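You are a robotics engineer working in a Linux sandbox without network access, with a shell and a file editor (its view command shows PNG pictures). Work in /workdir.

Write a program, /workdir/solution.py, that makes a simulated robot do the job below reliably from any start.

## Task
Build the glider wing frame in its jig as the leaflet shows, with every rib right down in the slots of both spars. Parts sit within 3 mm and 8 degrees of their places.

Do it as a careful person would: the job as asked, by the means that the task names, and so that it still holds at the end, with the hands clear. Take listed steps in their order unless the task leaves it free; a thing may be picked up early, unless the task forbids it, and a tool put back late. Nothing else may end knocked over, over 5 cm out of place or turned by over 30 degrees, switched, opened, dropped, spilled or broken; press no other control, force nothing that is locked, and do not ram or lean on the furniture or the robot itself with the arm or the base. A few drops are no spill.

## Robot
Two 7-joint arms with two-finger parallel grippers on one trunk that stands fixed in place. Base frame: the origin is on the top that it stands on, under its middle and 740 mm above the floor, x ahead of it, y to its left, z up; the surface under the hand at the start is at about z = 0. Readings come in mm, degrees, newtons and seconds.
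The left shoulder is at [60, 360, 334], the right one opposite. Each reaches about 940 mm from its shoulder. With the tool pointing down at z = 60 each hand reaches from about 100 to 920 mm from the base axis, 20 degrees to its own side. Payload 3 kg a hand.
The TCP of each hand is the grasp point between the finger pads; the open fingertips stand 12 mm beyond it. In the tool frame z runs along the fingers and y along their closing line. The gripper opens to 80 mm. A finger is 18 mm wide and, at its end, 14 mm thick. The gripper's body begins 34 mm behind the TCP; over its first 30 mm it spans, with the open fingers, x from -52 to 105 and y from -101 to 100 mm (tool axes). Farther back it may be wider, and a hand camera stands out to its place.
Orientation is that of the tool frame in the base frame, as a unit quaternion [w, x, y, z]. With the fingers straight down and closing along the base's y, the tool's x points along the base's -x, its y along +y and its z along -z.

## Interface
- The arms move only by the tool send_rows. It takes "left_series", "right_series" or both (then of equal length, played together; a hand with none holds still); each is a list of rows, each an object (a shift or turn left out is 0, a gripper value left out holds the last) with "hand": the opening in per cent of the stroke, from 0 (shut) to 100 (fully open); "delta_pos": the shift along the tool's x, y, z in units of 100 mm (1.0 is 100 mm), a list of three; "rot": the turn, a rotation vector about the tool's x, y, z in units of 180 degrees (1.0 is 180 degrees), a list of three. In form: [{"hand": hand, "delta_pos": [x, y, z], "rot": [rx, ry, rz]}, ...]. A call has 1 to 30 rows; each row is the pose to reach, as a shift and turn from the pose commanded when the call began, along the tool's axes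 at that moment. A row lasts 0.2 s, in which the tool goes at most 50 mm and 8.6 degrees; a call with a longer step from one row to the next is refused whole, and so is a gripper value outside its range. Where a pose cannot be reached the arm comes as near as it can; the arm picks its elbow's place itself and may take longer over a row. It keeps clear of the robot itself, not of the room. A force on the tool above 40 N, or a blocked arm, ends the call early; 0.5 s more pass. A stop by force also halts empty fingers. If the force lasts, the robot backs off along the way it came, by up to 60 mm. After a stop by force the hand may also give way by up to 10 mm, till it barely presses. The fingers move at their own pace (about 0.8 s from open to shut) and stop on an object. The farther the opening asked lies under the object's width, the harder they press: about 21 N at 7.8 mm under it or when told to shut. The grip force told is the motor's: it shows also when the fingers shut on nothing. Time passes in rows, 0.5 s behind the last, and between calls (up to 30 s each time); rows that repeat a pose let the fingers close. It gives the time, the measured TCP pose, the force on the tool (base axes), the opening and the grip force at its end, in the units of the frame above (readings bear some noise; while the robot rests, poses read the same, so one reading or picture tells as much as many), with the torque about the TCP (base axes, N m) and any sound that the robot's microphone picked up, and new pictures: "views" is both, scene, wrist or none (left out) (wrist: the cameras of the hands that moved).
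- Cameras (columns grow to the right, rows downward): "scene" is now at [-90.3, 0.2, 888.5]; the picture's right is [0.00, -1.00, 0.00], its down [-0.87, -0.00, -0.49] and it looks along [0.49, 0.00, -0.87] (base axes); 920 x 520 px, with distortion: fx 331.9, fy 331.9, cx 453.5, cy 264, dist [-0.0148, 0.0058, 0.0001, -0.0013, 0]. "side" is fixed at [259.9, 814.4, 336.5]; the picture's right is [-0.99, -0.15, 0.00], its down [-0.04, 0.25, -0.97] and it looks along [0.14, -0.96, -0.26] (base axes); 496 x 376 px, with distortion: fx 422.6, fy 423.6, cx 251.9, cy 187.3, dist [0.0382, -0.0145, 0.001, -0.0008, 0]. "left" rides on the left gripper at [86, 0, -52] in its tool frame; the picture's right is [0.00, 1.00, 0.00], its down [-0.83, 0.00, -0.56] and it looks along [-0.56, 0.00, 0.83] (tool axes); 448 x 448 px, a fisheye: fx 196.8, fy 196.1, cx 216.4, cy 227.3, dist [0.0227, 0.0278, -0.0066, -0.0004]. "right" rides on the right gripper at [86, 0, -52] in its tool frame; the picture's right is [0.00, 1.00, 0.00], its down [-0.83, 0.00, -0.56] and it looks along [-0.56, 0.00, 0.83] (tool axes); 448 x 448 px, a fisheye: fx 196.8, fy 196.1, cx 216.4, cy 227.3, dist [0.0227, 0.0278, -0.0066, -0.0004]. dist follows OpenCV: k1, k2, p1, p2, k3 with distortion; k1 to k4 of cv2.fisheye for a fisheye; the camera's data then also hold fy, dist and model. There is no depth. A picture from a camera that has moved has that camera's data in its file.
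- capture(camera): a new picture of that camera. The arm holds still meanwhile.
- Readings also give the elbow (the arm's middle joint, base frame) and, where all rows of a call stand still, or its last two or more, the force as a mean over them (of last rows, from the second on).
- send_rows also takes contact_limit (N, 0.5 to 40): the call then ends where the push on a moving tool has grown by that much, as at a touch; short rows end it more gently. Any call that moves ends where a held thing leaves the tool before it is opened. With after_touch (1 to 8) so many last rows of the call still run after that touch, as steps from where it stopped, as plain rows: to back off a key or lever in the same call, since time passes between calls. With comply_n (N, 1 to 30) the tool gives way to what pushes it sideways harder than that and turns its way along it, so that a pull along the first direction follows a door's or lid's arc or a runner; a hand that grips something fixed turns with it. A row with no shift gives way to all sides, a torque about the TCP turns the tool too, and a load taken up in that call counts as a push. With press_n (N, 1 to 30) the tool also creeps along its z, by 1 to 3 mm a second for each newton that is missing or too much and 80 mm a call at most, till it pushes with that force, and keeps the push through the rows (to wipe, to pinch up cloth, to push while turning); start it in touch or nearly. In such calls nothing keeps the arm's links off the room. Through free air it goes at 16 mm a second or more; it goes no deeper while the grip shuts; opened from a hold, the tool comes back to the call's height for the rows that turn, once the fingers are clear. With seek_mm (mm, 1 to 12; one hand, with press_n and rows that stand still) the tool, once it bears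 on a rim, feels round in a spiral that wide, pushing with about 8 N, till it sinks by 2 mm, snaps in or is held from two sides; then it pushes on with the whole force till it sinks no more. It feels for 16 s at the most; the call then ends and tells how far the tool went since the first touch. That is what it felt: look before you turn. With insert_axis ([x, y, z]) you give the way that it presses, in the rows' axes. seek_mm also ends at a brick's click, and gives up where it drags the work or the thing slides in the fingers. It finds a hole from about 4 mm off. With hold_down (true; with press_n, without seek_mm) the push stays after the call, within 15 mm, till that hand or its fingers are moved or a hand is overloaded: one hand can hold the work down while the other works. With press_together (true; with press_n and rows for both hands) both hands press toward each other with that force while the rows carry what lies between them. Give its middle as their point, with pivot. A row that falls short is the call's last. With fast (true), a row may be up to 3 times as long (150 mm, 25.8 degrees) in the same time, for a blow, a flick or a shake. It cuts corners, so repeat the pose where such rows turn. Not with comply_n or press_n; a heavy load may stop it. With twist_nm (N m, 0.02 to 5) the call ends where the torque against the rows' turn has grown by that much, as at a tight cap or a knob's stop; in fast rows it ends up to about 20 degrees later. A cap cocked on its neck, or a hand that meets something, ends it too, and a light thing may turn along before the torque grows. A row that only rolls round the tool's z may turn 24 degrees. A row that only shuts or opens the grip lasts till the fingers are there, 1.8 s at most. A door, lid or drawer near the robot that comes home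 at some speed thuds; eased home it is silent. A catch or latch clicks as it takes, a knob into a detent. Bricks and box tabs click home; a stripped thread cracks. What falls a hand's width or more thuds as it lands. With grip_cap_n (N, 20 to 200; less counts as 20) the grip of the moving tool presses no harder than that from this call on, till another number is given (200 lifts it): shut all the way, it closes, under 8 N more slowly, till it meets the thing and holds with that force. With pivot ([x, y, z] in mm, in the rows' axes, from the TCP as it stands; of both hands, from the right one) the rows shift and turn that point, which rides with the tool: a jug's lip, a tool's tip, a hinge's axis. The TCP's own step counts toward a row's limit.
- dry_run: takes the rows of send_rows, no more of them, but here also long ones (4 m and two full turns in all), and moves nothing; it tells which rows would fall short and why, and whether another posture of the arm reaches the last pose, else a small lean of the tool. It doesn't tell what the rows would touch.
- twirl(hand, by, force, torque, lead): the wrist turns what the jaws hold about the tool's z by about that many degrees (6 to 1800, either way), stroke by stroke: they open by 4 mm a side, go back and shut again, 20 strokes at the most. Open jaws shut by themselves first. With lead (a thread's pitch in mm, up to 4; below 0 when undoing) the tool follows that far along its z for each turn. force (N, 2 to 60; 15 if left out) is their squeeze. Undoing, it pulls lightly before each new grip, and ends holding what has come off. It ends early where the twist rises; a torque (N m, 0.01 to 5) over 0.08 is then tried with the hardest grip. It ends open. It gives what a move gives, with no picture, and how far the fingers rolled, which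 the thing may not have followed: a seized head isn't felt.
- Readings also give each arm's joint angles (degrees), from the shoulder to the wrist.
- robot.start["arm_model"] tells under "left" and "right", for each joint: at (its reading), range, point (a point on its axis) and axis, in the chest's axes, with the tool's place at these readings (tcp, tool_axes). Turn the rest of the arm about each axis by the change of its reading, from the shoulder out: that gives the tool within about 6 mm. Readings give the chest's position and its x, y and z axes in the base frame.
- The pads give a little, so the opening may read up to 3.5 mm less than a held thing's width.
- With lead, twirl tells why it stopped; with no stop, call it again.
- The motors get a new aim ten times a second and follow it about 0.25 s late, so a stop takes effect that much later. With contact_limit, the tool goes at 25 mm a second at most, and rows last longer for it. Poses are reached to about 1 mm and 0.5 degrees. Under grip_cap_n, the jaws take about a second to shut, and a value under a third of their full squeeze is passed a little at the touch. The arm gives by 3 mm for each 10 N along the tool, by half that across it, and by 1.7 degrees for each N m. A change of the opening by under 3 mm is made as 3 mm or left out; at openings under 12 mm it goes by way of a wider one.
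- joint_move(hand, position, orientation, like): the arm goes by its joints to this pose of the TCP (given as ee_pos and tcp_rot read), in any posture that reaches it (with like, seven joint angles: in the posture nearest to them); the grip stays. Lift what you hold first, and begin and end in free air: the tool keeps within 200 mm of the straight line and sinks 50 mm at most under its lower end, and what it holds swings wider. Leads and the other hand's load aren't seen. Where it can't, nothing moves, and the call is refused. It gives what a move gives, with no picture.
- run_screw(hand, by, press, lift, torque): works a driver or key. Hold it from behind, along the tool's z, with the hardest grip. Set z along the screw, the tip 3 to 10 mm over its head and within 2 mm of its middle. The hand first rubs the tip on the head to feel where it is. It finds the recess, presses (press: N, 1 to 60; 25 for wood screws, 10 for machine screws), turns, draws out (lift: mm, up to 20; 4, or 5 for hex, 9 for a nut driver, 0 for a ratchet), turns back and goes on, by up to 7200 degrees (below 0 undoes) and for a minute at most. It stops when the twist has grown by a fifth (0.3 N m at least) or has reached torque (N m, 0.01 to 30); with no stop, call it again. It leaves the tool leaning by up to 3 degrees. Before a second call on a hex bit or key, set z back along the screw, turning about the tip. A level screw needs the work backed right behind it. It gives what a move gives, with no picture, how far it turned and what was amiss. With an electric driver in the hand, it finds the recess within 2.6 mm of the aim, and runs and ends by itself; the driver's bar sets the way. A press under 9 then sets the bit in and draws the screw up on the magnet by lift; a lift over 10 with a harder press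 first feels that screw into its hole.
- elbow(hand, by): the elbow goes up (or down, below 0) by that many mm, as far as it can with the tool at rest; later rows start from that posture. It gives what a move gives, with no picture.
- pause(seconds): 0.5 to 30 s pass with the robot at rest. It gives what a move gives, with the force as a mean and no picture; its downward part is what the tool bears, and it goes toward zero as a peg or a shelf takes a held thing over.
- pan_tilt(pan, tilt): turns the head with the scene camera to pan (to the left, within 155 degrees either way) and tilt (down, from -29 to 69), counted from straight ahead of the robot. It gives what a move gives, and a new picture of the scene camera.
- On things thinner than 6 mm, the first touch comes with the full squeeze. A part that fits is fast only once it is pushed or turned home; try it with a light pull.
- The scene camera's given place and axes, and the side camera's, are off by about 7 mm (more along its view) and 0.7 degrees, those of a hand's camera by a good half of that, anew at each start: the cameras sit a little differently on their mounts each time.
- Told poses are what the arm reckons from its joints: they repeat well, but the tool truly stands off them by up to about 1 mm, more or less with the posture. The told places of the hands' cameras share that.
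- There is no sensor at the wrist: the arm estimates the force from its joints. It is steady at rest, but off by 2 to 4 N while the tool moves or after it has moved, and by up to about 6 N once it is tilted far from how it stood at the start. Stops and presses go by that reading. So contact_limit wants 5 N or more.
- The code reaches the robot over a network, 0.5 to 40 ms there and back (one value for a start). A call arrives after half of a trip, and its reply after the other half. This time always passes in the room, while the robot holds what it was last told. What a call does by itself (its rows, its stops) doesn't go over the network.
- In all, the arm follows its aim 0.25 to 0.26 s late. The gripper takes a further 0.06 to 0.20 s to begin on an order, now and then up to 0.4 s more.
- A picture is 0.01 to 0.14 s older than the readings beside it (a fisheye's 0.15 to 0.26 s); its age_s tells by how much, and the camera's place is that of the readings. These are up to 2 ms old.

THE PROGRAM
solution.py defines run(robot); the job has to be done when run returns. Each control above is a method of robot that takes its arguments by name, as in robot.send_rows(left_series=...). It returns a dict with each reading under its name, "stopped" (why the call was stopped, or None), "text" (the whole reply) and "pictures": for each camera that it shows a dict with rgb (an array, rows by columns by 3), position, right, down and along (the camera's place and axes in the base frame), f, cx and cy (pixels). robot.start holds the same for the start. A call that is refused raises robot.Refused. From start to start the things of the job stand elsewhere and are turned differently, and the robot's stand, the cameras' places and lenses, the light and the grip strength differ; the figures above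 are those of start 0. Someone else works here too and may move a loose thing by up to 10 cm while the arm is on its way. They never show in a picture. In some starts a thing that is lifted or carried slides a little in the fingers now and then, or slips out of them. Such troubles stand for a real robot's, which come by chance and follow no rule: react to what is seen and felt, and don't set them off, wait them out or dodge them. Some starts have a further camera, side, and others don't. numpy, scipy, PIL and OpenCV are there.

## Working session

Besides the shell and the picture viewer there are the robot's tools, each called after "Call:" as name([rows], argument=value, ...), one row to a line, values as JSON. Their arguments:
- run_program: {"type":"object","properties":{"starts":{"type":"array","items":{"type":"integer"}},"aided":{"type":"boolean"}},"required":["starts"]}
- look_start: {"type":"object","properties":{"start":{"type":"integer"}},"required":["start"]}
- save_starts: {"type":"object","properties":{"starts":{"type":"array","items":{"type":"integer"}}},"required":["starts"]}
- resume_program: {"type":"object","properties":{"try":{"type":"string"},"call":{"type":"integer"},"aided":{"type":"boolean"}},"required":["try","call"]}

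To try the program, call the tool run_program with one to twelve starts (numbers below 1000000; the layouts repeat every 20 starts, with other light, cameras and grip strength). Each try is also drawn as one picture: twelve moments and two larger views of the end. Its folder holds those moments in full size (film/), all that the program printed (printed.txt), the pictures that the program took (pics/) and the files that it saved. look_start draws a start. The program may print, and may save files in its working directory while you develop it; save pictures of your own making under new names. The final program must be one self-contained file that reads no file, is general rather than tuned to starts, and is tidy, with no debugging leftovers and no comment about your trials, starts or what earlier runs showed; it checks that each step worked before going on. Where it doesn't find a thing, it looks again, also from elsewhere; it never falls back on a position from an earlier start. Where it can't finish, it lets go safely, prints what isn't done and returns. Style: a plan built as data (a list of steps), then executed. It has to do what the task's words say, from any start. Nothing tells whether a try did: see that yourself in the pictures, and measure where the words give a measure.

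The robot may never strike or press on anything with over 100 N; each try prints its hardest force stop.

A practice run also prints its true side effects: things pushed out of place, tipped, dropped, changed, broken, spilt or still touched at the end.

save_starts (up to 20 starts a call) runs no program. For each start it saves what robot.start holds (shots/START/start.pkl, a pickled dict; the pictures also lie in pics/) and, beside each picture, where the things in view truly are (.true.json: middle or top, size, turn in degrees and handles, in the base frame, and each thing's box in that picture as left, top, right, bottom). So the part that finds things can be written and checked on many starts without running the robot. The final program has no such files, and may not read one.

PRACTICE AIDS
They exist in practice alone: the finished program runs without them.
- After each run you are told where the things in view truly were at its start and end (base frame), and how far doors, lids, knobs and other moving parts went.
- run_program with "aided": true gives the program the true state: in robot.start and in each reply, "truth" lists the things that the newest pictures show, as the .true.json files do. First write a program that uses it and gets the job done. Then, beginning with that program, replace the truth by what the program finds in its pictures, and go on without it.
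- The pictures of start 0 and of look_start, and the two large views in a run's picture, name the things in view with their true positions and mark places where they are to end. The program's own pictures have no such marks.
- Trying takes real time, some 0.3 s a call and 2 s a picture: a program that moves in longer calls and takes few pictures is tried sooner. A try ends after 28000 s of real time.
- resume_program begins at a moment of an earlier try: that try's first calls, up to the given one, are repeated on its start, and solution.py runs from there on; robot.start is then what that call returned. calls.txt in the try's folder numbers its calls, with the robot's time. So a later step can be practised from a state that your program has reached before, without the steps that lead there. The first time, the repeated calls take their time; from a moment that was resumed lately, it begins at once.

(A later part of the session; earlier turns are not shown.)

```bash
cd /workdir && sed -n 278,416p src/e_bench.py
```

```text
    def confirm(self, kind, view, pose, others):
        """Corrects the part's place across and its turn in a view along it. Returns its pose and how well it fits."""
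        pose = align(kind.painted, kind.paint, pose, [view], others + [(kind.shape, pose)], (0, 2, 0, 0, 0, 150 / kind.length))
        return refine(kind.shape, pose, [view], others, (0.2, 2, 0.1, 0.5, 0.1, 2))

    def jig_in(self, view, parts, others):
        """The jig's pose as the view shows it by these seated parts. That takes the arm's own error out of a measurement."""
        if len(parts) < 2:
            return self.jig
        return refine(joined([(kind.shape, seat) for kind, seat in parts]), self.jig, [view], others, (1, 1, 0.3, 0, 0, 0.2))[0]

    # -- taking a part

    def untried(self, tool):
        return not any(np.linalg.norm(tool.p - other.p) < 20 and abs(tool.R[:, 1] @ other.R[:, 1]) > 0.9 for other in self.tried)

    def plan_grasp(self, arm, kind, pose, others, seat, least=0.25):
        """The grasp of an upright part with enough room, both here and at the seat, that leans least; None if there is none."""
        if (np.abs(pose.R[2] - Z) > (0.2, 0.09, 1)).any():
            return None
        options = []
        for way, (rank, (pitch, roll)) in itertools.product(kind.twins(pose), enumerate(kind.leans)):
            held, slope = Pose(kind.grip, attitude(0, pitch)).inv(), np.degrees(np.arcsin(-way.R[2, 0]))
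            tipped = Pose(way.p + kind.width / 2 * abs(np.sin(np.radians(roll))) * Z, turn(Z, way.yaw) @ turn(Y, slope) @ turn(X, roll))
            tool = tipped * held.inv()
            hand = min(self.room(arm, at, HAND_POINTS, others) for at in (tool, tool.shifted(45 * tipped.R @ Z)))
            if seat:
                hand = min(hand, self.room(arm, self.seat_for(arm, kind, seat, held) * held.inv(), HAND_POINTS, self.fixed()))
            for opening, aside in itertools.product(kind.openings, (0, 1, -1)):
                grasp = Grasp(tool * Pose(aside * Y), held, opening, kind.width)
                tips = grasp.tool(finger_points(opening))
                fingers = min(clearance(tips, others + [(kind.shape, pose)]), tips[:, 2].min())
                options.append((min(hand / 10, fingers / 2.5, 1) - 0.005 * rank - 0.05 * abs(aside) - 1e-4 * abs(arm.twist(tool)), grasp))
        merit, grasp = max(options, key=lambda option: option[0])
        return grasp if merit > least and self.untried(grasp.tool) else None

    def seat_for(self, arm, kind, seat, held):
        """The part's pose in its seat, the way round that suits the arm."""
        return min(kind.twins(self.jig * seat), key=lambda pose: abs(arm.twist(pose * held.inv())))

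    def pick(self, kind, seat):
        """Takes a loose part of the kind, ready to go into the seat, and returns the arm that holds it.

        Of two ribs it takes the one across the jig from the seat. A place where the hand finds nothing is struck off.
        """
        self.park(*self.arms)
        places = self.loose[kind]
        for _ in range(8):
            if not places:
                break
            if not self.astray:
                first = min(places[:self.missing(kind)], key=lambda place: self.jig.inv()(place.p)[1] * seat.p[1])
                places.sort(key=lambda place: place is not first)
            others = self.bodies(without=places[0])
            places[0] = pose = not self.astray and self.recognise(kind, places[0], others) or self.locate(kind, places[0], others)
            was_astray, self.astray = self.astray, bool(pose)
            if not pose:
                del places[0]
                if was_astray:
                    break
                continue
            arm, grasp = next(((arm, grasp) for arm in self.arms_for(kind, pose)
                               if (grasp := self.plan_grasp(arm, kind, pose, others, seat))), (None, None))
            if not grasp:
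                self.bring_up(kind, pose, others, seat)
                continue
            self.travel(self.alone(arm), grasp.ready, grasp.opening)
            pose, share = self.confirm(kind, arm.look(), pose, others)
            if share > 0.35 or was_astray:
                self.take(arm, kind, share > 0.35 and self.plan_grasp(arm, kind, pose, others, seat) or grasp)
                return arm
        raise Trouble(f'no {kind.name} is to be found')

    def clasp(self, arm, kind, grasp):
        """Lowers the open fingers round the part and closes them. Where a tip catches at a narrow gap, it tries a little to either side."""
        self.travel(arm, grasp.ready, grasp.opening)
        for aside in (0, 1, -1, 2, -2):
            tool = grasp.tool * Pose(aside * Y)
            near = tool.shifted(15 * grasp.up)
            arm.send(between(arm.aim, near, 10, 8) + between(near, tool, 5, 8), contact_limit=12)
            short = arm.pose.off(tool)[0]
            if not 3 < short < 10:
                break
        if short > 3:
            raise Trouble(f'the fingers meet something at the {kind.name}')
        arm.grip(0)
        if not -3 < arm.gap - grasp.width < grasp.play:
            arm.grip(grasp.opening)
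            raise Trouble(f'the fingers have missed the {kind.name}')
        slip = grasp.held.to(arm.pose.inv() * grasp.tool * grasp.held)
        arm.kind, arm.held = kind, grasp.held.nudged(slip * (1, 0, 1, 0, 1, 0))

    def take(self, arm, kind, grasp):
        """Grips the first loose part of the kind and lifts it."""
        self.tried.append(grasp.tool)
        self.clasp(arm, kind, grasp)
        self.origin, self.astray, self.tried = self.loose[kind].pop(0), False, []
        arm.move(arm.aim.shifted(15 * grasp.up), pace=5)
        arm.move(grasp.ready, pace=15)

    # -- standing a part up again

    def makeshift_grasps(self, kind, pose):
        """Ways to take a part as it lies, each with what it costs. From each of them the hands can work round to the part's top."""
        for side, pitch, station in itertools.product(kind.sides, (0, 15, -15, -25, -30, 45), kind.stations):
            axes = pose.R @ side
            if axes[2, 2] < 0.5:
                continue
            tips, width = kind.hold(side @ attitude(0, pitch), station)
            if kind.needs_turning(tips.inv()) and not kind.next_hold(tips.inv()):
                continue
            roll = np.degrees(np.arctan2(axes[2, 1], axes[2, 2]))
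            skews = {(round(-share * roll / 5) * 5, 0) for share in (0, 0.5, 1)} | {(0, yaw) for yaw in (15, -15, 28, -28) if not kind.slender}
            for (roll, yaw), depth in itertools.product(skews, (11, 6)):
                sink = width / 2 * abs(np.sin(np.radians(roll)))
                deeper = Pose((depth + sink - 12) * Z)
                tool = Pose(pose(tips.p), axes @ turn(X, roll) @ turn(Z, yaw) @ attitude(0, pitch)) * deeper
                from_top, tilt = np.degrees(np.arccos(np.clip((-tips.R[2, 2], -tool.R[2, 2]), -1, 1)))
                cost = 3 * min(from_top, 90) + 2 * tilt + abs(station) + 3 * abs(roll + yaw) - 15 * depth
                if sink < 6 and abs(roll) <= 35 and self.untried(tool):
                    yield cost / 1000, Grasp(tool, (tips * deeper).inv(), 0, width, 3 + abs(yaw) / 2)

    def improvise(self, kind, pose, others):
        """The arm and the makeshift grasp that do best for room and cost; None if none has room."""
        best, close = (-np.inf, None), [body for body in others if clearance(pose(kind.shape.points[::5]), [body]) < 60]
        for cost, grasp in sorted(self.makeshift_grasps(kind, pose), key=lambda option: option[0]):
            if 1 - cost < best[0]:
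                break
            rooms = {}
            for opening in np.minimum(grasp.width + np.array((10, 7, 16, 24)), 80):
                tips = grasp.tool.shifted(4 * grasp.up)(finger_points(opening))
                rooms[opening] = min(clearance(tips, close + [(kind.shape, pose)]), tips[:, 2].min(), 3)
            grasp.opening = max(rooms, key=rooms.get)
            for arm in self.arms if rooms[grasp.opening] > 1.5 else ():
                hand = min(self.room(arm, at, HAND_POINTS, others) for at in (grasp.tool, grasp.ready))
                merit = min(hand / 12, rooms[grasp.opening] / 3) - cost - 5e-4 * abs(arm.twist(grasp.tool) + 40)
                if hand > 5 and merit > best[0]:
                    best = (merit, (arm, grasp))
```

```bash
cd /workdir && cat dev/t38.py dev/t39.py dev/t26.py dev/res.py dev/mk.py dev/log.py; ls runs | tail -20
```

```text
# can the saddle be taken in each layout?
from t26 import bench,G
from dv import *
import json,time
D=pickle.load(open('/workdir/runs/051_start35/dev.pkl','rb')); S=[s for s in D['states'].values() if s['name'].startswith('servo')][0]
part,of=map(int,(sys.argv[1] if len(sys.argv)>1 else '0/1').split('/'))
for n in range(part,20,of):
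    T={}
    for f in glob.glob(f'/workdir/shots/{n}/pics/*.true.json')+glob.glob(f'/workdir/shots/{n}/*.true.json'):
        for t in json.load(open(f))['things']: T[t['name']]=t
    if 'servo saddle' not in T: print(n,'not seen'); continue
    b=bench(S); b.jig=Pose((255,-105 if n in(2,8,14) else -55,9)); L=T['leaflet']
    R=turn(Z,L['yaw']+90); b.leaflet=Pose(np.r_[L['centre'][:2],0]-R@(88,0,0),R)
    for a in b.arms: a.aim=a.pose=b.parking(a)
    t=T['servo saddle']; pose=Pose((*t['centre'][:2],0),turn(Z,t['yaw'])); b.loose={k:[] for k in KINDS}; others=b.bodies(); seat=PLAN[-2][2]['seat']; t0=time.time()
    g=b.plan_grasp(b.right,SADDLE,pose,others,seat); c=None if g else b.improvise(SADDLE,pose,others)
    b.right.gap=34
    try: v=P(b.viewpoint(b.right,SADDLE,pose)*Pose(R=turn(Y,180)))
    except Trouble: v=None
    print(n,b.leaflet.inv()(pose.p).round(),t['yaw'],'direct' if g else c and G(c[1]),'view',v,'%.1fs'%(time.time()-t0),flush=True)
    if not g and not c:
        for way in SADDLE.twins(pose):
            for pitch in (0,10,-10,-20,20,-30):
                tool=way*Pose(SADDLE.grip,attitude(0,pitch)); a=b.right
                print('   ',P(tool*Pose(R=turn(Y,180))),'wrist %.0f hand %.0f strain %.0f'%(clearance([a.wrist(tool)],[(LEAFLET_SHAPE,b.leaflet)]),clearance(tool(HAND_POINTS),others),a.strain(tool)))
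        b.loose[SADDLE]=[pose]; b.alone=lambda a:a
        def td(arm,tool,o): print('   drag',P(tool*Pose(R=turn(Y,180))),'to',b.tried[-1].p); raise Trouble('')
        b.touch_down=td
        try: b.drag(SADDLE,pose,others)
        except Trouble as e: print(e)
# random saddle poses near the leaflet: direct / improvise / drag / none
from t26 import bench,G
from dv import *
from collections import Counter
D=pickle.load(open('/workdir/runs/051_start35/dev.pkl','rb')); S=[s for s in D['states'].values() if s['name'].startswith('servo')][0]
rng=np.random.default_rng(int(sys.argv[1])); C=Counter()
for n in range(100):
    b=bench(S); b.loose={k:[] for k in KINDS}; others=b.bodies(); seat=PLAN[-2][2]['seat']
    p=np.array([rng.uniform(-20,120),-rng.uniform(257,345),0]); a=rng.uniform(0,6.3); p+=rng.uniform(30,100)*np.array([np.cos(a),np.sin(a),0])
    pose=Pose(b.leaflet(p),turn(Z,rng.uniform(0,180)))
    if clearance(pose(SADDLE.shape.points)+Z,others+[(KEEP_OUT,b.jig)])<0.5 or (p[0]>-30 and p[1]>-245): continue
    g=b.plan_grasp(b.right,SADDLE,pose,others,seat); c=None if g else b.improvise(SADDLE,pose,others); r='direct' if g else 'improvise' if c else 'none'
    if r=='none':
        b.loose[SADDLE]=[pose]; b.alone=lambda a:a
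        def td(arm,tool,o): raise ValueError
        b.touch_down=td
        try: b.drag(SADDLE,pose,others)
        except ValueError: r='drag'
        except Trouble: pass
    b.right.gap=34
    try: b.viewpoint(b.right,SADDLE,pose); v=True
    except Trouble: v=False
    C[r,v]+=1
    if r in('none','drag') or not v: print(p.round(),round(pose.yaw),r,v,flush=True)
print(C)
from t23 import *
import time,os
class R0:
    pass
def bench(S):
    b=Bench.__new__(Bench); up=lambda t:t and Pose(*t)
    b.jig,b.leaflet=up(S['jig']),up(S['leaflet']); b.loose={k:[up(p) for p in l] for k,l in zip(KINDS,S['loose'])}
    b.seated=[(PLAN[i][2]['kind'],PLAN[i][2]['seat']) for i in S['seated']]; b.tried=[]; b.astray=True; b.origin=Pose()
    for side,d in zip(('left','right'),S['arms']):
        a=Arm.__new__(Arm); a.side,a.sign=side,1 if side=='left' else -1; a.shoulder=np.array([60,360*a.sign,334]); a.mount=up(d['mount']); a.kind=None; a.gap=20; setattr(b,side,a)
    b.arms=b.left,b.right
    for a in b.arms: a.aim=a.pose=b.parking(a)
    return b
def G(g): return '%s open %.0f w %.1f held %s'%(P(g.tool*Pose(R=turn(Y,180))),g.opening,g.width,P(g.held.inv()*Pose(R=turn(Y,180))))
if __name__=='__main__':
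    D=data(); poses=pickle.load(open('poses048.pkl','rb')); sel=[int(a) for a in sys.argv[1:]]
    for i,r in enumerate(D):
        if sel and i not in sel: continue
        b=bench(r['state']); k=r['kind']; p=k.squared(Pose(*poses[i])); t0=time.time(); others=b.bodies()
        n=[a.side for a in (b.left,b.right) if b.plan_grasp(a,k,p,others,None)]
        c=b.improvise(k,p,others)
        print(i,k.name,P(p),'normal',n,'|',c and (c[0].side,G(c[1])),'%.1fs'%(time.time()-t0),flush=True)
# python dev/res.py RUN CALL [STEPS]: dev build that resumes at the step begun at this call
import sys,glob,pickle,subprocess
subprocess.run(['python','/workdir/dev/mk.py','log.py'])
S=pickle.load(open(glob.glob(f'/workdir/runs/{sys.argv[1]}*/dev.pkl')[0],'rb'))['states'][int(sys.argv[2])]
if len(sys.argv)>3: S['steps']=int(sys.argv[3])
open('/workdir/solution.py','a').write('\n_restore(%r)\n'%S+''.join(open('/workdir/dev/'+f).read() for f in sys.argv[4:])); print(S['name'])
import glob,sys
def src(upto='z'):
    return ''.join(open(f).read() for f in sorted(glob.glob('/workdir/src/?_*.py')) if f.split('/')[-1][0]<=upto)
if __name__=='__main__':
    s=src()
    if len(sys.argv)>1: s+='\n\n'+''.join(open('/workdir/dev/'+f).read() for f in sys.argv[1:])
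    open('/workdir/solution.py','w').write(s.rstrip('\n')+'\n'); print(len(s.split('\n')),'lines')
# ---- dev logging (not part of the final program)
import pickle, time, traceback
np.set_printoptions(suppress=True, precision=2, linewidth=220)
_F = None; _ev = []; _T = [0.0]
def LOG(*a):
    print('%6.1f' % _T[0], *a, file=_F, flush=True)
def _p(pose): return '%s%s' % (pose.p.round(1), np.degrees(Rotation.from_matrix(pose.R).as_euler('xyz')).round(1))
class Spy:
    def __init__(s, robot):
        s.r, s.start, s.Refused, s.known, s.n, s.trace = robot, robot.start, robot.Refused, [], 0, None; s.see(robot.start)
    def see(s, r):
        from scipy.optimize import linear_sum_assignment as lsa
        T = [t for t in (r.get('truth') or []) if any(w in t['name'] for w in ('spar', 'rib', 'tube', 'saddle', 'leaflet', 'carton'))]
        pairs = {}
        if T and s.known:
            C = np.array([[np.linalg.norm(np.array(t['centre']) - k['centre']) + (1e5 if k['name'] != t['name'] else 0) + 20 * abs(max(k['size']) - max(t['size'])) for k in s.known] for t in T])
            pairs = {i: j for i, j in zip(*lsa(C)) if C[i, j] < 1e4}
        for i, t in enumerate(T):
            if i not in pairs: s.known.append(dict(t)); continue
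            k = s.known[pairs[i]]; c = np.array(t['centre'])
            if np.linalg.norm(c - k['centre']) > 2.5 or abs(t['tilt'] - k['tilt']) > 5:
                near = min(np.linalg.norm(c - r[h + '_ee_pos']) for h in ('left', 'right')) if 'left_ee_pos' in r else 0
                if near > 60 or t['tilt'] > 30: LOG('   !! moved', t['name'], k['centre'], k['yaw'], '->', t['centre'], t['yaw'], t['tilt'])
                k.update(t)
    def __getattr__(s, name):
        def f(**kw):
            r = getattr(s.r, name)(**kw); s.n += 1; _T[0] = r.get('t', _T[0]); s.see(r)
            extra = [l for l in r['text'].split('\n') if any(w in l for w in ('leant', 'short', 'sound', 'thud', 'heard', 'left the', 'slid', 'slip', 'click')) and 'truth' not in l]
            if extra or r['stopped']: LOG('   ## call', s.n, r['stopped'], extra)
            for h in ('left', 'right'):
                if h + '_series' in kw or kw.get('hand') == h: print(s.n, h, r['t'], r[h + '_ee_pos'], r[h + '_tcp_rot'], 'elbow', r[h + '_elbow'], r[h + '_joint angles'], r[h + '_force'], r[h + '_finger_gap'], file=_G)
            if getattr(s, 'trace', None) is not None: s.trace.append(r)
            return r
        return f
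def _wrap(owner, name, after):
    old = owner[name] if isinstance(owner, dict) else getattr(owner, name)
    def new(*a, **k):
        out = old(*a, **k); after(out, *a, **k); return out
    owner.__setitem__(name, new) if isinstance(owner, dict) else setattr(owner, name, new)
_views = []
def _keep(v):
    if not any(v is w for w in _views): _views.append(v)
    return [i for i, w in enumerate(_views) if w is v][0]
def _kname(shape): return next((k.name for k in KINDS if shape is k.shape), 'frame')
def _refined(out, shape, pose, views, others, freedom, *a):
    LOG('    refine', _kname(shape), 'v', [_keep(v) for v in views], _p(out[0]), 'step', pose.to(out[0]), 'share %.2f' % out[1])
    _ev.append((_kname(shape), [_keep(v) for v in views], (pose.p, pose.R), (out[0].p, out[0].R), [(_kname(s), p.p, p.R) for s, p in others if _kname(s) != 'frame']))
_wrap(globals(), 'refine', _refined)
_wrap(globals(), 'fit_lines', lambda out, lines, pose, views, *a: LOG('    lines v', [_keep(v) for v in views], _p(out[0]), 'step', pose.to(out[0]), 'share %.2f' % out[1]))
_wrap(Bench, 'plan_grasp', lambda g, *a, **k: LOG('    grasp', g and (_p(g.tool * Pose(R=turn(Y, 180))), g.opening)))
_wrap(Bench, 'take', lambda o, b, arm, kind, g, **k: LOG('  took', kind.name, 'gap', arm.gap, 'slip', g.held.to(arm.held), 'call', b.robot.n))
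_wrap(Bench, 'check', lambda o, b, arm, kind, seat: LOG('  check', kind.name, 'off %.1f' % o))
_wrap(Bench, 'level', lambda o, b, arm, seat: LOG('  level', _p(arm.held.inv() * Pose(R=turn(Y, 180)))))
def _G_(g): return '%s open %.0f w %.1f held %s' % (_p(g.tool * Pose(R=turn(Y, 180))), g.opening, g.width, _p(g.held.inv() * Pose(R=turn(Y, 180))))
def _true(b, kind, pose):
    T = [t for t in b.robot.known if kind.name.split()[-1] in t['name']]
    t = T and min(T, key=lambda t: np.linalg.norm(np.array(t['centre']) - pose(kind.middle)))
    return t and (t['centre'], t['yaw'], t['tilt'])
_wrap(globals(), 'make_out', lambda o, kind, views, *a: LOG('    make_out v', [_keep(v) for v in views], [(round(float(s), 2), p(kind.middle).round().tolist(), round(np.degrees(np.arccos(p.R[2, 2].clip(-1, 1))))) for p, s in o]))
_mo = []; _B = []
_wrap(globals(), 'make_out', lambda o, kind, views, guesses, *a: _mo.append(dict(kind=kind.name, views=[_keep(v) for v in views], guesses=[_pp(g) for g in guesses],
    state=_state(_B[-1], ''), truth=_true(_B[-1], kind, o[0][0]), found=_pp(o[0][0]))))
_wrap(Bench, 'locate', lambda p, b, kind, near, *a: LOG('  LOCATE', kind.name, 'near', near(kind.middle).round(), p and (p(kind.middle).round(1), _p(p), 'true', _true(b, kind, p)), 'call', b.robot.n))
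_wrap(Bench, 'improvise', lambda c, b, kind, pose, *a: LOG('    improvise', pose(kind.middle).round(), c and (c[0].side, _G_(c[1]))))
_wrap(Bench, 'hand_over', lambda a, b, g: LOG('  HANDED to', a.side, 'gap', a.gap, 'call', b.robot.n))
_wrap(Bench, 'put_aside', lambda o, b, arm, *a: LOG('  ASIDE', _p(arm.pose * arm.held), 'call', b.robot.n))
_wrap(Bench, 'drag', lambda o, b, kind, pose, *a: LOG('  DRAGGED to', b.loose[kind][0](kind.middle).round(), _p(b.tried[-1] * Pose(R=turn(Y, 180))), 'call', b.robot.n))
_wrap(Bench, 'line_up', lambda home, b, arm, *a: LOG('  home', _p(home * Pose(R=turn(Y, 180))), 'gap', arm.gap, 'call', b.robot.n))
_wrap(Bench, 'take_stock', lambda o, b, *a: [LOG('  stock', k.name, [(*p.p[:2].round().tolist(), round(p.yaw)) for p in b.loose[k][:4]]) for k in KINDS if b.missing(k)])
_wrap(Bench, 'find_leaflet', lambda o, b: LOG('  leaflet', _p(b.leaflet)))
_wrap(Arm, 'correct', lambda o, arm, sh: LOG('  bias', arm.bias, 'mount', _p(arm.mount)))
_press = Arm.press; _presses = []
def _press2(arm, home, goal, force):
    arm.robot.trace = tr = []; f0 = arm.push; rows = []; send = arm.send
    def spy(poses, *a, **k):
        r = send(poses, *a, **k); rows.append((arm.pose.p, poses[-1].p, r[arm.side + '_force'])); return r
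    arm.send = spy
    try: h = _press(arm, home, goal, force)
    finally: arm.robot.trace = None; del arm.send
    _presses.append((arm.side, arm.kind and arm.kind.name, home.p, np.array(rows)))
    P = [np.array(r[arm.side + '_ee_pos']) + arm.bias - home.p for r in tr]
    LOG('    press %.0f,%.0f -> %.1f |' % (home.p[0], home.p[1], h), ' '.join('%.1f/%.0f' % (p[2], r[arm.side + '_force'][2] - f0) for p, r in zip(P, tr)), '| xy', P[-2][:2] if len(P) > 1 else '')
    return h
Arm.press = _press2
_init = Trouble.__init__
def _tr(self, text): LOG('TROUBLE', text); _init(self, text)
Trouble.__init__ = _tr
_states = {}
_pp = lambda p: p and (p.p.tolist(), p.R.tolist())
def _state(b, name):
    seats = [a.get('seat') for _, _, a in PLAN]
    return dict(name=name, jig=_pp(b.jig), leaflet=_pp(b.leaflet), head_error=_pp(b.head_error), loose=[[_pp(p) for p in b.loose[k]] for k in KINDS],
        seated=[[i for i, s in enumerate(seats) if s is seat][0] for _, seat in b.seated], astray=b.astray, origin=_pp(b.origin), tried=[_pp(p) for p in b.tried], last=b.last_arm.side,
        arms=[dict(bias=a.bias.tolist(), mount=_pp(a.mount), aim=_pp(a.aim)) for a in (b.left, b.right)])
def _restore(S):
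    global PLAN
    full = PLAN
    def init(b, robot):
        up = lambda t: t and Pose(*t)
        b.robot, b.jig, b.leaflet, b.head_error = robot, up(S['jig']), up(S['leaflet']), up(S['head_error'])
        b.loose = {k: [up(p) for p in l] for k, l in zip(KINDS, S['loose'])}
        b.seated = [(full[i][2]['kind'], full[i][2]['seat']) for i in S['seated']]
        b.astray, b.origin, b.tried = S.get('astray', False), up(S.get('origin')) or Pose(), [up(p) for p in S.get('tried', [])]
        for side, d in zip(('left', 'right'), S['arms']):
            a = Arm.__new__(Arm); a.robot, a.side, a.sign = robot, side, 1 if side == 'left' else -1; a.shoulder = np.array([60, 360 * a.sign, 334])
            a.bias, a.mount, a.aim, a.kind, a.held, a.dropped = np.array(d['bias']), up(d['mount']), up(d['aim']), None, None, None
            a.read(robot.start); setattr(b, side, a)
        b.last_arm = getattr(b, S['last']); b.arms = b.left, b.right
    Bench.__init__ = init
    first = [n for n, _, _ in full].index(S['name'])
    PLAN = [(n, s if first <= i < first + S.get('steps', 99) else (lambda b, **k: None), a) for i, (n, s, a) in enumerate(full)]
def _named(name, skill):
    def f(b, **k):
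        b.step = name; _B.append(b); LOG('STEP', name, 'call', b.robot.n, 'cpu %.0f' % time.process_time()); _states[b.robot.n] = _state(b, name)
        return getattr(b, skill.__name__)(**k)
    return f
PLAN = [(n, _named(n, s), a) for n, s, a in PLAN]
_run = run
def run(robot):
    global _F, _G
    _F, _G = open('log.txt', 'w'), open('trace.txt', 'w', buffering=1)
    try: _run(Spy(robot))
    except Exception: LOG(traceback.format_exc()); raise
    finally:
        LOG('END cpu %.0f' % time.process_time())
        pickle.dump(dict(mo=_mo, presses=_presses, states=_states, ev=_ev, views=[dict(rgb=v.rgb, p=v.pose.p, R=v.pose.R, focal=v.focal, centre=v.centre, dist=v.dist, fisheye=v.fisheye,
            tool=(v.covers[0][1].p, v.covers[0][1].R, 2 * (-v.covers[0][0].prisms[0].high[1] + 0.3)) if v.covers else None) for v in _views]), open('dev.pkl', 'wb'))
051_start30
051_start31
051_start32
051_start34
051_start35
051_start36
051_start8
052_start8
053_start24
053_start25
053_start27
053_start32
053_start34
053_start37
053_start39
053_start40
053_start41
053_start43
053_start46
053_start50
```

```bash
cd /workdir && grep -vE "refine|press |lines|home|stock|bias" runs/053_start25/log.txt | tail -60 | cut -c1-260; cat dev/t36.py; tail -5 runs/053_start25/printed.txt
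```

```text
1509.0     improvise [ 674. -342.    8.] None
1509.0 TROUBLE there is no room to take the servo saddle
1541.8 STEP servo saddle astride the rear spar call 933 cpu 252
1571.2     make_out v [63, 64] [(0.71, [674.0, -343.0, 8.0], 2), (0.5, [672.0, -345.0, 11.0], 5), (0.44, [665.0, -348.0, 20.0], 95), (0.41, [670.0, -346.0, 13.0], 5), (0.4, [671.0, -344.0, 13.0], 6), (0.35, [667.0, -348.0, 23.0], 75)]
1621.3     make_out v [63, 64, 65, 66] [(0.69, [674.0, -343.0, 8.0], 1), (0.49, [673.0, -343.0, 11.0], 1), (0.42, [665.0, -349.0, 21.0], 98), (0.4, [669.0, -345.0, 11.0], 2), (0.37, [669.0, -347.0, 24.0], 98), (0.35, [667.0, -348.0, 22.0], 75)]
1621.3   LOCATE servo saddle near [ 674. -342.    8.] (array([ 673.9, -342.5,    7.8]), '[ 673.9 -342.6   -0.7][  0.    0.9 118.1]', 'true', ([674.0, -343.0, 20.0], -62.0, 0)) call 974
1621.3     grasp None
1621.3     grasp None
1621.3     improvise [ 674. -343.    8.] None
1621.3 TROUBLE there is no room to take the servo saddle
1653.2 STEP servo saddle astride the rear spar call 978 cpu 290
1682.3     make_out v [67, 68] [(0.71, [674.0, -343.0, 8.0], 1), (0.47, [672.0, -344.0, 10.0], 3), (0.43, [665.0, -348.0, 20.0], 95), (0.41, [670.0, -344.0, 13.0], 2), (0.35, [662.0, -351.0, 21.0], 95), (0.34, [667.0, -347.0, 23.0], 74)]
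1732.6     make_out v [67, 68, 69, 70] [(0.72, [674.0, -343.0, 8.0], 2), (0.52, [672.0, -344.0, 12.0], 5), (0.44, [669.0, -344.0, 13.0], 8), (0.42, [664.0, -348.0, 20.0], 96), (0.38, [679.0, -343.0, 12.0], 2), (0.33, [666.0, -347.0, 22.0], 74)]
1732.6   LOCATE servo saddle near [ 674. -343.    8.] (array([ 674. , -342.5,    7.7]), '[ 673.9 -342.3   -0.8][  0.   -1.8 117.6]', 'true', ([674.0, -343.0, 20.0], -62.0, 0)) call 1020
1732.6     grasp None
1732.6     grasp None
1732.6     improvise [ 674. -343.    8.] None
1732.6 TROUBLE there is no room to take the servo saddle
1765.1 STEP servo saddle astride the rear spar call 1024 cpu 329
1794.2     make_out v [71, 72] [(0.72, [674.0, -343.0, 8.0], 1), (0.52, [673.0, -344.0, 11.0], 3), (0.46, [673.0, -342.0, 11.0], 2), (0.43, [670.0, -345.0, 15.0], 6), (0.43, [665.0, -349.0, 21.0], 96), (0.34, [667.0, -346.0, 23.0], 68)]
1846.4     make_out v [71, 72, 73, 74] [(0.72, [674.0, -343.0, 8.0], 1), (0.48, [671.0, -345.0, 11.0], 7), (0.44, [665.0, -348.0, 21.0], 95), (0.42, [673.0, -343.0, 12.0], 8), (0.41, [669.0, -344.0, 14.0], 7), (0.34, [666.0, -348.0, 22.0], 75)]
1846.4   LOCATE servo saddle near [ 674. -343.    8.] (array([ 673.9, -342.6,    7.7]), '[ 673.8 -342.4   -0.8][  0.   -1.5 117.7]', 'true', ([674.0, -343.0, 20.0], -62.0, 0)) call 1066
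1846.4     grasp None
1846.4     grasp None
1846.4     improvise [ 674. -343.    8.] None
1846.4 TROUBLE there is no room to take the servo saddle
1878.1 STEP servo saddle astride the rear spar call 1069 cpu 368
1909.0     make_out v [75, 76] [(0.71, [674.0, -343.0, 8.0], 1), (0.51, [673.0, -344.0, 11.0], 1), (0.45, [665.0, -348.0, 20.0], 96), (0.4, [669.0, -345.0, 12.0], 3), (0.36, [667.0, -348.0, 23.0], 75), (0.3, [672.0, -350.0, 12.0], 6)]
1959.1     make_out v [75, 76, 77, 78] [(0.71, [674.0, -343.0, 8.0], 1), (0.56, [673.0, -343.0, 10.0], 2), (0.43, [669.0, -345.0, 12.0], 5), (0.42, [664.0, -348.0, 20.0], 95), (0.41, [676.0, -343.0, 10.0], 2), (0.32, [682.0, -339.0, 21.0], 89)]
1959.1   LOCATE servo saddle near [ 674. -343.    8.] (array([ 673.8, -342.6,    7.7]), '[ 673.9 -342.8   -0.8][  0.    1.3 117.8]', 'true', ([674.0, -343.0, 20.0], -62.0, 0)) call 1110
1959.1     grasp None
1959.1     grasp None
1959.1     improvise [ 674. -343.    8.] None
1959.1 TROUBLE there is no room to take the servo saddle
1992.0 STEP servo saddle astride the rear spar call 1114 cpu 407
2021.6     make_out v [79, 80] [(0.7, [674.0, -343.0, 8.0], 1), (0.52, [673.0, -343.0, 11.0], 2), (0.43, [665.0, -349.0, 21.0], 96), (0.35, [668.0, -346.0, 22.0], 65), (0.35, [664.0, -349.0, 21.0], 89), (0.32, [682.0, -338.0, 20.0], 87)]
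2073.9     make_out v [79, 80, 81, 82] [(0.71, [674.0, -343.0, 8.0], 2), (0.66, [674.0, -343.0, 8.0], 1), (0.44, [673.0, -344.0, 12.0], 3), (0.43, [664.0, -349.0, 21.0], 96), (0.4, [671.0, -345.0, 15.0], 8), (0.35, [664.0, -349.0, 21.0], 90)]
2073.9   LOCATE servo saddle near [ 674. -343.    8.] (array([ 673.9, -342.6,    7.6]), '[ 673.7 -342.4   -0.9][  0.   -1.6 117.7]', 'true', ([674.0, -343.0, 20.0], -62.0, 0)) call 1156
2073.9     grasp None
2073.9     grasp None
2073.9     improvise [ 674. -343.    8.] None
2073.9 TROUBLE there is no room to take the servo saddle
2107.9 STEP servo saddle astride the rear spar call 1160 cpu 446
2137.2     make_out v [83, 84] [(0.71, [674.0, -342.0, 8.0], 1), (0.47, [673.0, -344.0, 13.0], 2), (0.42, [665.0, -348.0, 22.0], 97), (0.42, [668.0, -346.0, 13.0], 3), (0.38, [667.0, -345.0, 21.0], 63), (0.32, [662.0, -349.0, 20.0], 96)]
2190.6     make_out v [83, 84, 85, 86] [(0.72, [674.0, -343.0, 8.0], 1), (0.54, [674.0, -343.0, 9.0], 2), (0.5, [671.0, -345.0, 10.0], 9), (0.5, [673.0, -344.0, 12.0], 3), (0.42, [665.0, -348.0, 22.0], 97), (0.35, [667.0, -347.0, 22.0], 75)]
2190.6   LOCATE servo saddle near [ 674. -343.    8.] (array([ 674. , -342.5,    7.6]), '[ 674.1 -342.7   -0.9][ -0.    1.2 118. ]', 'true', ([674.0, -343.0, 20.0], -62.0, 0)) call 1200
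2190.6     grasp None
2190.6     grasp None
2190.6     improvise [ 674. -343.    8.] None
2190.6 TROUBLE there is no room to take the servo saddle
2222.3 STEP servo saddle astride the rear spar call 1204 cpu 483
2251.6     make_out v [87, 88] [(0.69, [674.0, -342.0, 8.0], 1), (0.59, [674.0, -343.0, 9.0], 1), (0.5, [673.0, -343.0, 10.0], 3), (0.44, [670.0, -344.0, 12.0], 5), (0.42, [665.0, -348.0, 21.0], 96), (0.34, [667.0, -348.0, 21.0], 78)]
2303.6     make_out v [87, 88, 89, 90] [(0.71, [674.0, -342.0, 7.0], 2), (0.54, [672.0, -344.0, 11.0], 6), (0.42, [664.0, -348.0, 20.0], 95), (0.34, [666.0, -348.0, 22.0], 75), (0.32, [681.0, -338.0, 20.0], 92), (0.31, [670.0, -345.0, 13.0], 9)]
2303.6   LOCATE servo saddle near [ 674. -343.    8.] (array([ 673.8, -342.5,    7.4]), '[ 673.7 -342.2   -1.1][  0.   -1.6 118. ]', 'true', ([674.0, -343.0, 20.0], -62.0, 0)) call 1246
2303.6     grasp None
2303.6     grasp None
2303.6     improvise [ 674. -342.    7.] None
2303.6 TROUBLE there is no room to take the servo saddle
2303.6 STEP hands clear call 1246 cpu 522
2335.0 END cpu 522
from t26 import bench
from dv import *
import re,ast
res=[];err=[]
def wrist2(arm,tool,side=60,up=250):
    flange,axis=tool((0,0,-207)),tool.R[:,2]
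    elbow=(arm.shoulder+flange)/2+(0,-side*arm.sign,up)
    return flange+88*unit(np.cross(axis,np.cross(elbow-flange,axis)))
for d in sorted(glob.glob('/workdir/runs/0[45]*/dev.pkl')):
    run=d.split('/')[-2]
    if run[:3]<'043': continue
    D=pickle.load(open(d,'rb')); S=[s for s in D['states'].values() if s['leaflet']]
    if not S: continue
    b=bench(S[-1]); log=open(d[:-7]+'log.txt').read()
    for l in open(d[:-7]+'trace.txt'):
        m=re.match(r'(\d+) (\w+) ([\d.]+) (\[.*?\]) (\[.*?\]) elbow (\[.*?\]) (\[.*?\])',l)
        if not m: continue
        n,h=int(m[1]),m[2]; p,q,e,j=[np.array(ast.literal_eval(m[i])) for i in (4,5,6,7)]
        if p[0]<440: continue
        tool=Pose(p,Rotation.from_quat([*q[1:],q[0]]).as_matrix()); arm=getattr(b,h)
        t=tool((88*np.cos(np.radians(j[6])),88*arm.sign*np.sin(np.radians(j[6])),-207))
        W=[t,arm.wrist(tool),wrist2(arm,tool)]; c=[round(clearance([w],[(LEAFLET_SHAPE,b.leaflet)])) for w in W]
        if p[0]>560: err.append([np.linalg.norm(w-t) for w in (W[1],W[2],wrist2(arm,tool,30),wrist2(arm,tool,0),wrist2(arm,tool,30,180))])
        if c[0]<165: res.append((c,run,n,h,p.round().tolist(),j.round().tolist(),'LEANT' if re.search(r'call %d .*leant'%n,log) else ''))
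seen=set()
for r in sorted(res):
    if (r[1],r[3],r[2]//15) in seen and not r[-1]: continue
    seen.add((r[1],r[3],r[2]//15)); print(r)
    if len(seen)>20: break
print(np.percentile(err,[50,90,99],axis=0))
servo saddle astride the rear spar: there is no room to take the servo saddle
servo saddle astride the rear spar: there is no room to take the servo saddle
servo saddle astride the rear spar: there is no room to take the servo saddle
servo saddle astride the rear spar: there is no room to take the servo saddle
Not done: servo saddle astride the rear spar; hands clear
```

```bash
cd /workdir/dev && (python t38.py 0/2 > /tmp/a.txt & python t38.py 1/2 > /tmp/b.txt; wait; cat /tmp/a.txt /tmp/b.txt | cut -c1-260)
```

```text
0 [  53. -319.    0.] -166.0 direct view [ 536.6 -283.9   76.4][  0.  14. 149.] 0.5s
2 [  32. -364.    0.] -132.0 direct view [ 589.5 -464.2   95. ][  0.  -0. -42.] 0.5s
4 [ 108. -257.    0.] 94.0 [ 673.3 -329.9   26.2][  0. -30.  66.] open 64 w 40.0 held [-10.2   0.   26.2][  0. -30.   0.] view [ 605.8 -392.9   76.4][  0.  14. -86.] 1.3s
6 [ -11. -277.    0.] 46.0 direct view [ 491.  -248.    76.4][ 0. 14. 91.] 0.5s
8 [  80. -280.    0.] -41.0 [ 620.  -378.6   21.7][ -0. -25.  49.] open 62 w 52.0 held [ 0.  -6.1 21.7][  0. -25.  90.] view [ 510.6 -377.3   95. ][  0.  -0. 139.] 0.9s
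10 [ 121. -287.    0.] 159.0 [ 671.8 -322.7   21.7][  0. -25.  69.] open 62 w 52.0 held [ 0.   6.1 21.7][  0. -25. -90.] view [ 568.6 -358.9   95. ][  0.  -0. 159.] 0.9s
12 [  63. -315.    0.] 124.0 direct view [ 622.9 -376.7   95. ][ 0. -0. 34.] 0.5s
14 [  52. -311.    0.] -13.0 [ 611. -416.   18.][ 0.  0. 49.] open 76 w 52.0 held [ 0. -0. 18.][ 0. -0. 90.] view [ 663.8 -443.3   95. ][ 0. -0. 32.] 0.7s
16 [-113. -206.    0.] 1.0 direct view [ 490.5 -135.8   76.4][ 0. 14. 46.] 0.5s
18 [ -20. -283.    0.] -55.0 direct view [ 543.8 -344.6   95. ][ 0. -0. 35.] 0.5s
1 [  85. -292.    0.] 123.0 direct view [ 646.  -392.1   76.4][  0.  14. -12.] 0.5s
3 [ 106. -308.    0.] 78.0 direct view [ 616.2 -376.4   76.4][ -0.  14. -57.] 0.5s
5 [ 115. -277.    0.] -62.0 [ 667.5 -347.8   26.2][  0. -25.  56.] open 68 w 52.0 held [ 0.  -8.2 26.2][  0. -25.  90.] view [ 688.1 -400.8   95. ][  0.   0. -17.] 2.0s
7 [  -8. -269.    0.] 124.0 [ 548. -330.   18.][ 0. -0. 34.] open 62 w 52.0 held [ 0.  0. 18.][  0.  -0. -90.] view [ 553.9 -323.7   95. ][ 0. -0. 34.] 0.5s
9 [  51. -334.    0.] -179.0 direct view [ 667.9 -402.7   95. ][ 0. -0. 46.] 0.5s
11 [  63. -274.    0.] -71.0 direct view [ 630.8 -395.3   95. ][  0.  -0. -26.] 0.5s
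13 [  73. -272.    0.] 85.0 direct view [ 602.4 -371.3   76.4][ -0.  14. -50.] 0.5s
15 [  81. -275.    0.] 147.0 [ 638.3 -332.6   20.2][  0. -15.  57.] open 62 w 52.0 held [ 0.   3.1 20.2][  0. -15. -90.] view [ 528.2 -349.1   95. ][  0.  -0. 147.] 0.7s
17 [  11. -270.    0.] -18.0 [ 569. -339.   18.][  0.  -0. 100.] open 76 w 52.0 held [ 0. -0. 18.][ 0. -0. 90.] view [ 619.2 -370.8   95. ][ 0.  0. 27.] 0.7s
19 [  66. -272.    0.] 13.0 [ 625.7 -231.1   20.2][  0. -15. 103.] open 62 w 52.0 held [ 0.  -3.1 20.2][  0. -15.  90.] view [ 700.5 -335.5   76.4][  0.  14. -32.] 0.7s
```

```bash
cd /workdir && ls runs/053_start25 runs/053_start25/film; grep -E "STEP|leaflet" runs/053_start25/log.txt | head -40 | cut -c1-200; cd dev; python t36.py 2>&1 | cut -c1-220
```

```text
runs/053_start25:
calls.txt
dev.pkl
film
film.png
log.txt
pics
printed.txt
solution.py
trace.txt

runs/053_start25/film:
00_0s.png
01_55s.png
02_102s.png
03_206s.png
04_397s.png
05_606s.png
06_745s.png
07_1019s.png
08_1426s.png
09_1875s.png
10_2103s.png
11_2335s.png
   0.0 STEP find the jig call 0 cpu 1
   1.1 STEP draw the hands back call 1 cpu 1
   5.0 STEP find the leaflet call 3 cpu 1
   6.1   leaflet [568. -70.   0.][0. 0. 1.]
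   6.1 STEP calibrate the left hand's camera call 4 cpu 2
  27.1 STEP calibrate the right hand's camera call 17 cpu 3
  50.3 STEP calibrate the head's camera call 32 cpu 3
  51.3 STEP measure where the leaflet stands call 33 cpu 4
  52.7   leaflet [546. -70.   0.][0. 0. 1.]
  52.7 STEP find the parts call 34 cpu 5
  55.1 STEP rear spar into the jig call 35 cpu 8
  95.9 STEP main spar into the jig call 61 cpu 12
 139.9 STEP right orange rib into both spars call 88 cpu 16
 232.7 STEP left orange rib into both spars call 159 cpu 22
 323.4 STEP right white rib into both spars call 229 cpu 26
 474.0 STEP left white rib into both spars call 343 cpu 31
 596.1 STEP right blue rib into both spars call 433 cpu 74
 705.8 STEP left blue rib into both spars call 506 cpu 79
 813.1 STEP every rib right down call 579 cpu 84
 994.0 STEP carbon tube into the notches call 706 cpu 85
1046.6 STEP servo saddle astride the rear spar call 737 cpu 89
1081.7 STEP servo saddle astride the rear spar call 751 cpu 99
1203.0 STEP servo saddle astride the rear spar call 797 cpu 137
1317.9 STEP servo saddle astride the rear spar call 843 cpu 175
1428.9 STEP servo saddle astride the rear spar call 888 cpu 213
1541.8 STEP servo saddle astride the rear spar call 933 cpu 252
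1653.2 STEP servo saddle astride the rear spar call 978 cpu 290
1765.1 STEP servo saddle astride the rear spar call 1024 cpu 329
1878.1 STEP servo saddle astride the rear spar call 1069 cpu 368
1992.0 STEP servo saddle astride the rear spar call 1114 cpu 407
2107.9 STEP servo saddle astride the rear spar call 1160 cpu 446
2222.3 STEP servo saddle astride the rear spar call 1204 cpu 483
2303.6 STEP hands clear call 1246 cpu 522
([107, 93, 93], '043_start24', 75, 'right', [781.0, -367.0, 107.0], [-2.0, 46.0, 1.0, 84.0, -1.0, 50.0, -90.0], 'LEANT')
([108, 111, 111], '043_start25', 667, 'right', [674.0, -342.0, 33.0], [11.0, 43.0, -14.0, 101.0, 35.0, 52.0, -144.0], '')
([110, 113, 113], '043_start25', 666, 'right', [674.0, -343.0, 33.0], [10.0, 43.0, -14.0, 101.0, 35.0, 52.0, -144.0], 'LEANT')
([110, 123, 123], '051_start24', 716, 'right', [676.0, -325.0, 20.0], [22.0, 44.0, -24.0, 107.0, 66.0, 45.0, -129.0], 'LEANT')
([118, 122, 122], '051_start30', 661, 'right', [673.0, -319.0, 20.0], [9.0, 40.0, -6.0, 112.0, 40.0, 27.0, -99.0], '')
([124, 186, 186], '053_start50', 712, 'right', [594.0, -356.0, 21.0], [21.0, 37.0, -11.0, 120.0, 125.0, 2.0, -111.0], '')
([127, 129, 129], '043_start23', 631, 'right', [651.0, -337.0, 34.0], [19.0, 37.0, -16.0, 116.0, 19.0, 29.0, -89.0], '')
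([132, 150, 150], '051_start28', 699, 'right', [620.0, -379.0, 21.0], [1.0, 34.0, -2.0, 123.0, 74.0, 21.0, -119.0], '')
([132, 195, 195], '053_start50', 704, 'right', [594.0, -356.0, 37.0], [18.0, 34.0, -8.0, 121.0, 122.0, -1.0, -110.0], '')
([133, 148, 148], '051_start35', 699, 'right', [637.0, -334.0, 21.0], [5.0, 36.0, -2.0, 120.0, 69.0, 22.0, -118.0], '')
([135, 138, 138], '051_start31', 723, 'right', [626.0, -335.0, 34.0], [14.0, 35.0, -13.0, 118.0, 30.0, 34.0, -132.0], '')
([141, 138, 138], '051_start32', 1101, 'right', [725.0, -393.0, 82.0], [5.0, 45.0, -13.0, 90.0, 24.0, 58.0, 37.0], '')
([142, 137, 137], '048_start13', 439, 'right', [632.0, -328.0, 34.0], [2.0, 34.0, 1.0, 120.0, 22.0, 26.0, -102.0], '')
([142, 150, 150], '051_start28', 747, 'right', [600.0, -407.0, 18.0], [17.0, 35.0, -19.0, 125.0, 28.0, 24.0, -70.0], '')
([142, 151, 151], '051_start28', 750, 'right', [599.0, -407.0, 18.0], [17.0, 35.0, -19.0, 125.0, 28.0, 24.0, -70.0], '')
([143, 170, 170], '053_start37', 815, 'right', [643.0, -423.0, 34.0], [29.0, 41.0, -30.0, 120.0, 45.0, 20.0, -8.0], '')
([144, 152, 152], '051_start28', 779, 'right', [599.0, -406.0, 33.0], [17.0, 35.0, -22.0, 120.0, 32.0, 38.0, 16.0], '')
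([144, 152, 152], '051_start28', 780, 'right', [599.0, -406.0, 33.0], [17.0, 35.0, -22.0, 120.0, 32.0, 38.0, 16.0], '')
([146, 145, 145], '043_start23', 629, 'right', [651.0, -336.0, 78.0], [20.0, 32.0, -17.0, 117.0, 16.0, 34.0, -87.0], '')
([146, 154, 154], '051_start35', 744, 'right', [598.0, -357.0, 33.0], [20.0, 37.0, -22.0, 115.0, 35.0, 50.0, -163.0], '')
([148, 145, 145], '051_start32', 1087, 'right', [716.0, -399.0, 82.0], [4.0, 43.0, -12.0, 92.0, 23.0, 57.0, 36.0], '')
([148, 150, 150], '048_start13', 458, 'right', [710.0, -384.0, 88.0], [10.0, 40.0, -16.0, 100.0, 32.0, 50.0, 57.0], '')
[[ 10.46  10.46   8.11  11.81   8.77]
 [ 28.88  28.88  36.71  45.46  41.58]
 [103.41 103.41 124.4  146.9  130.59]]
```

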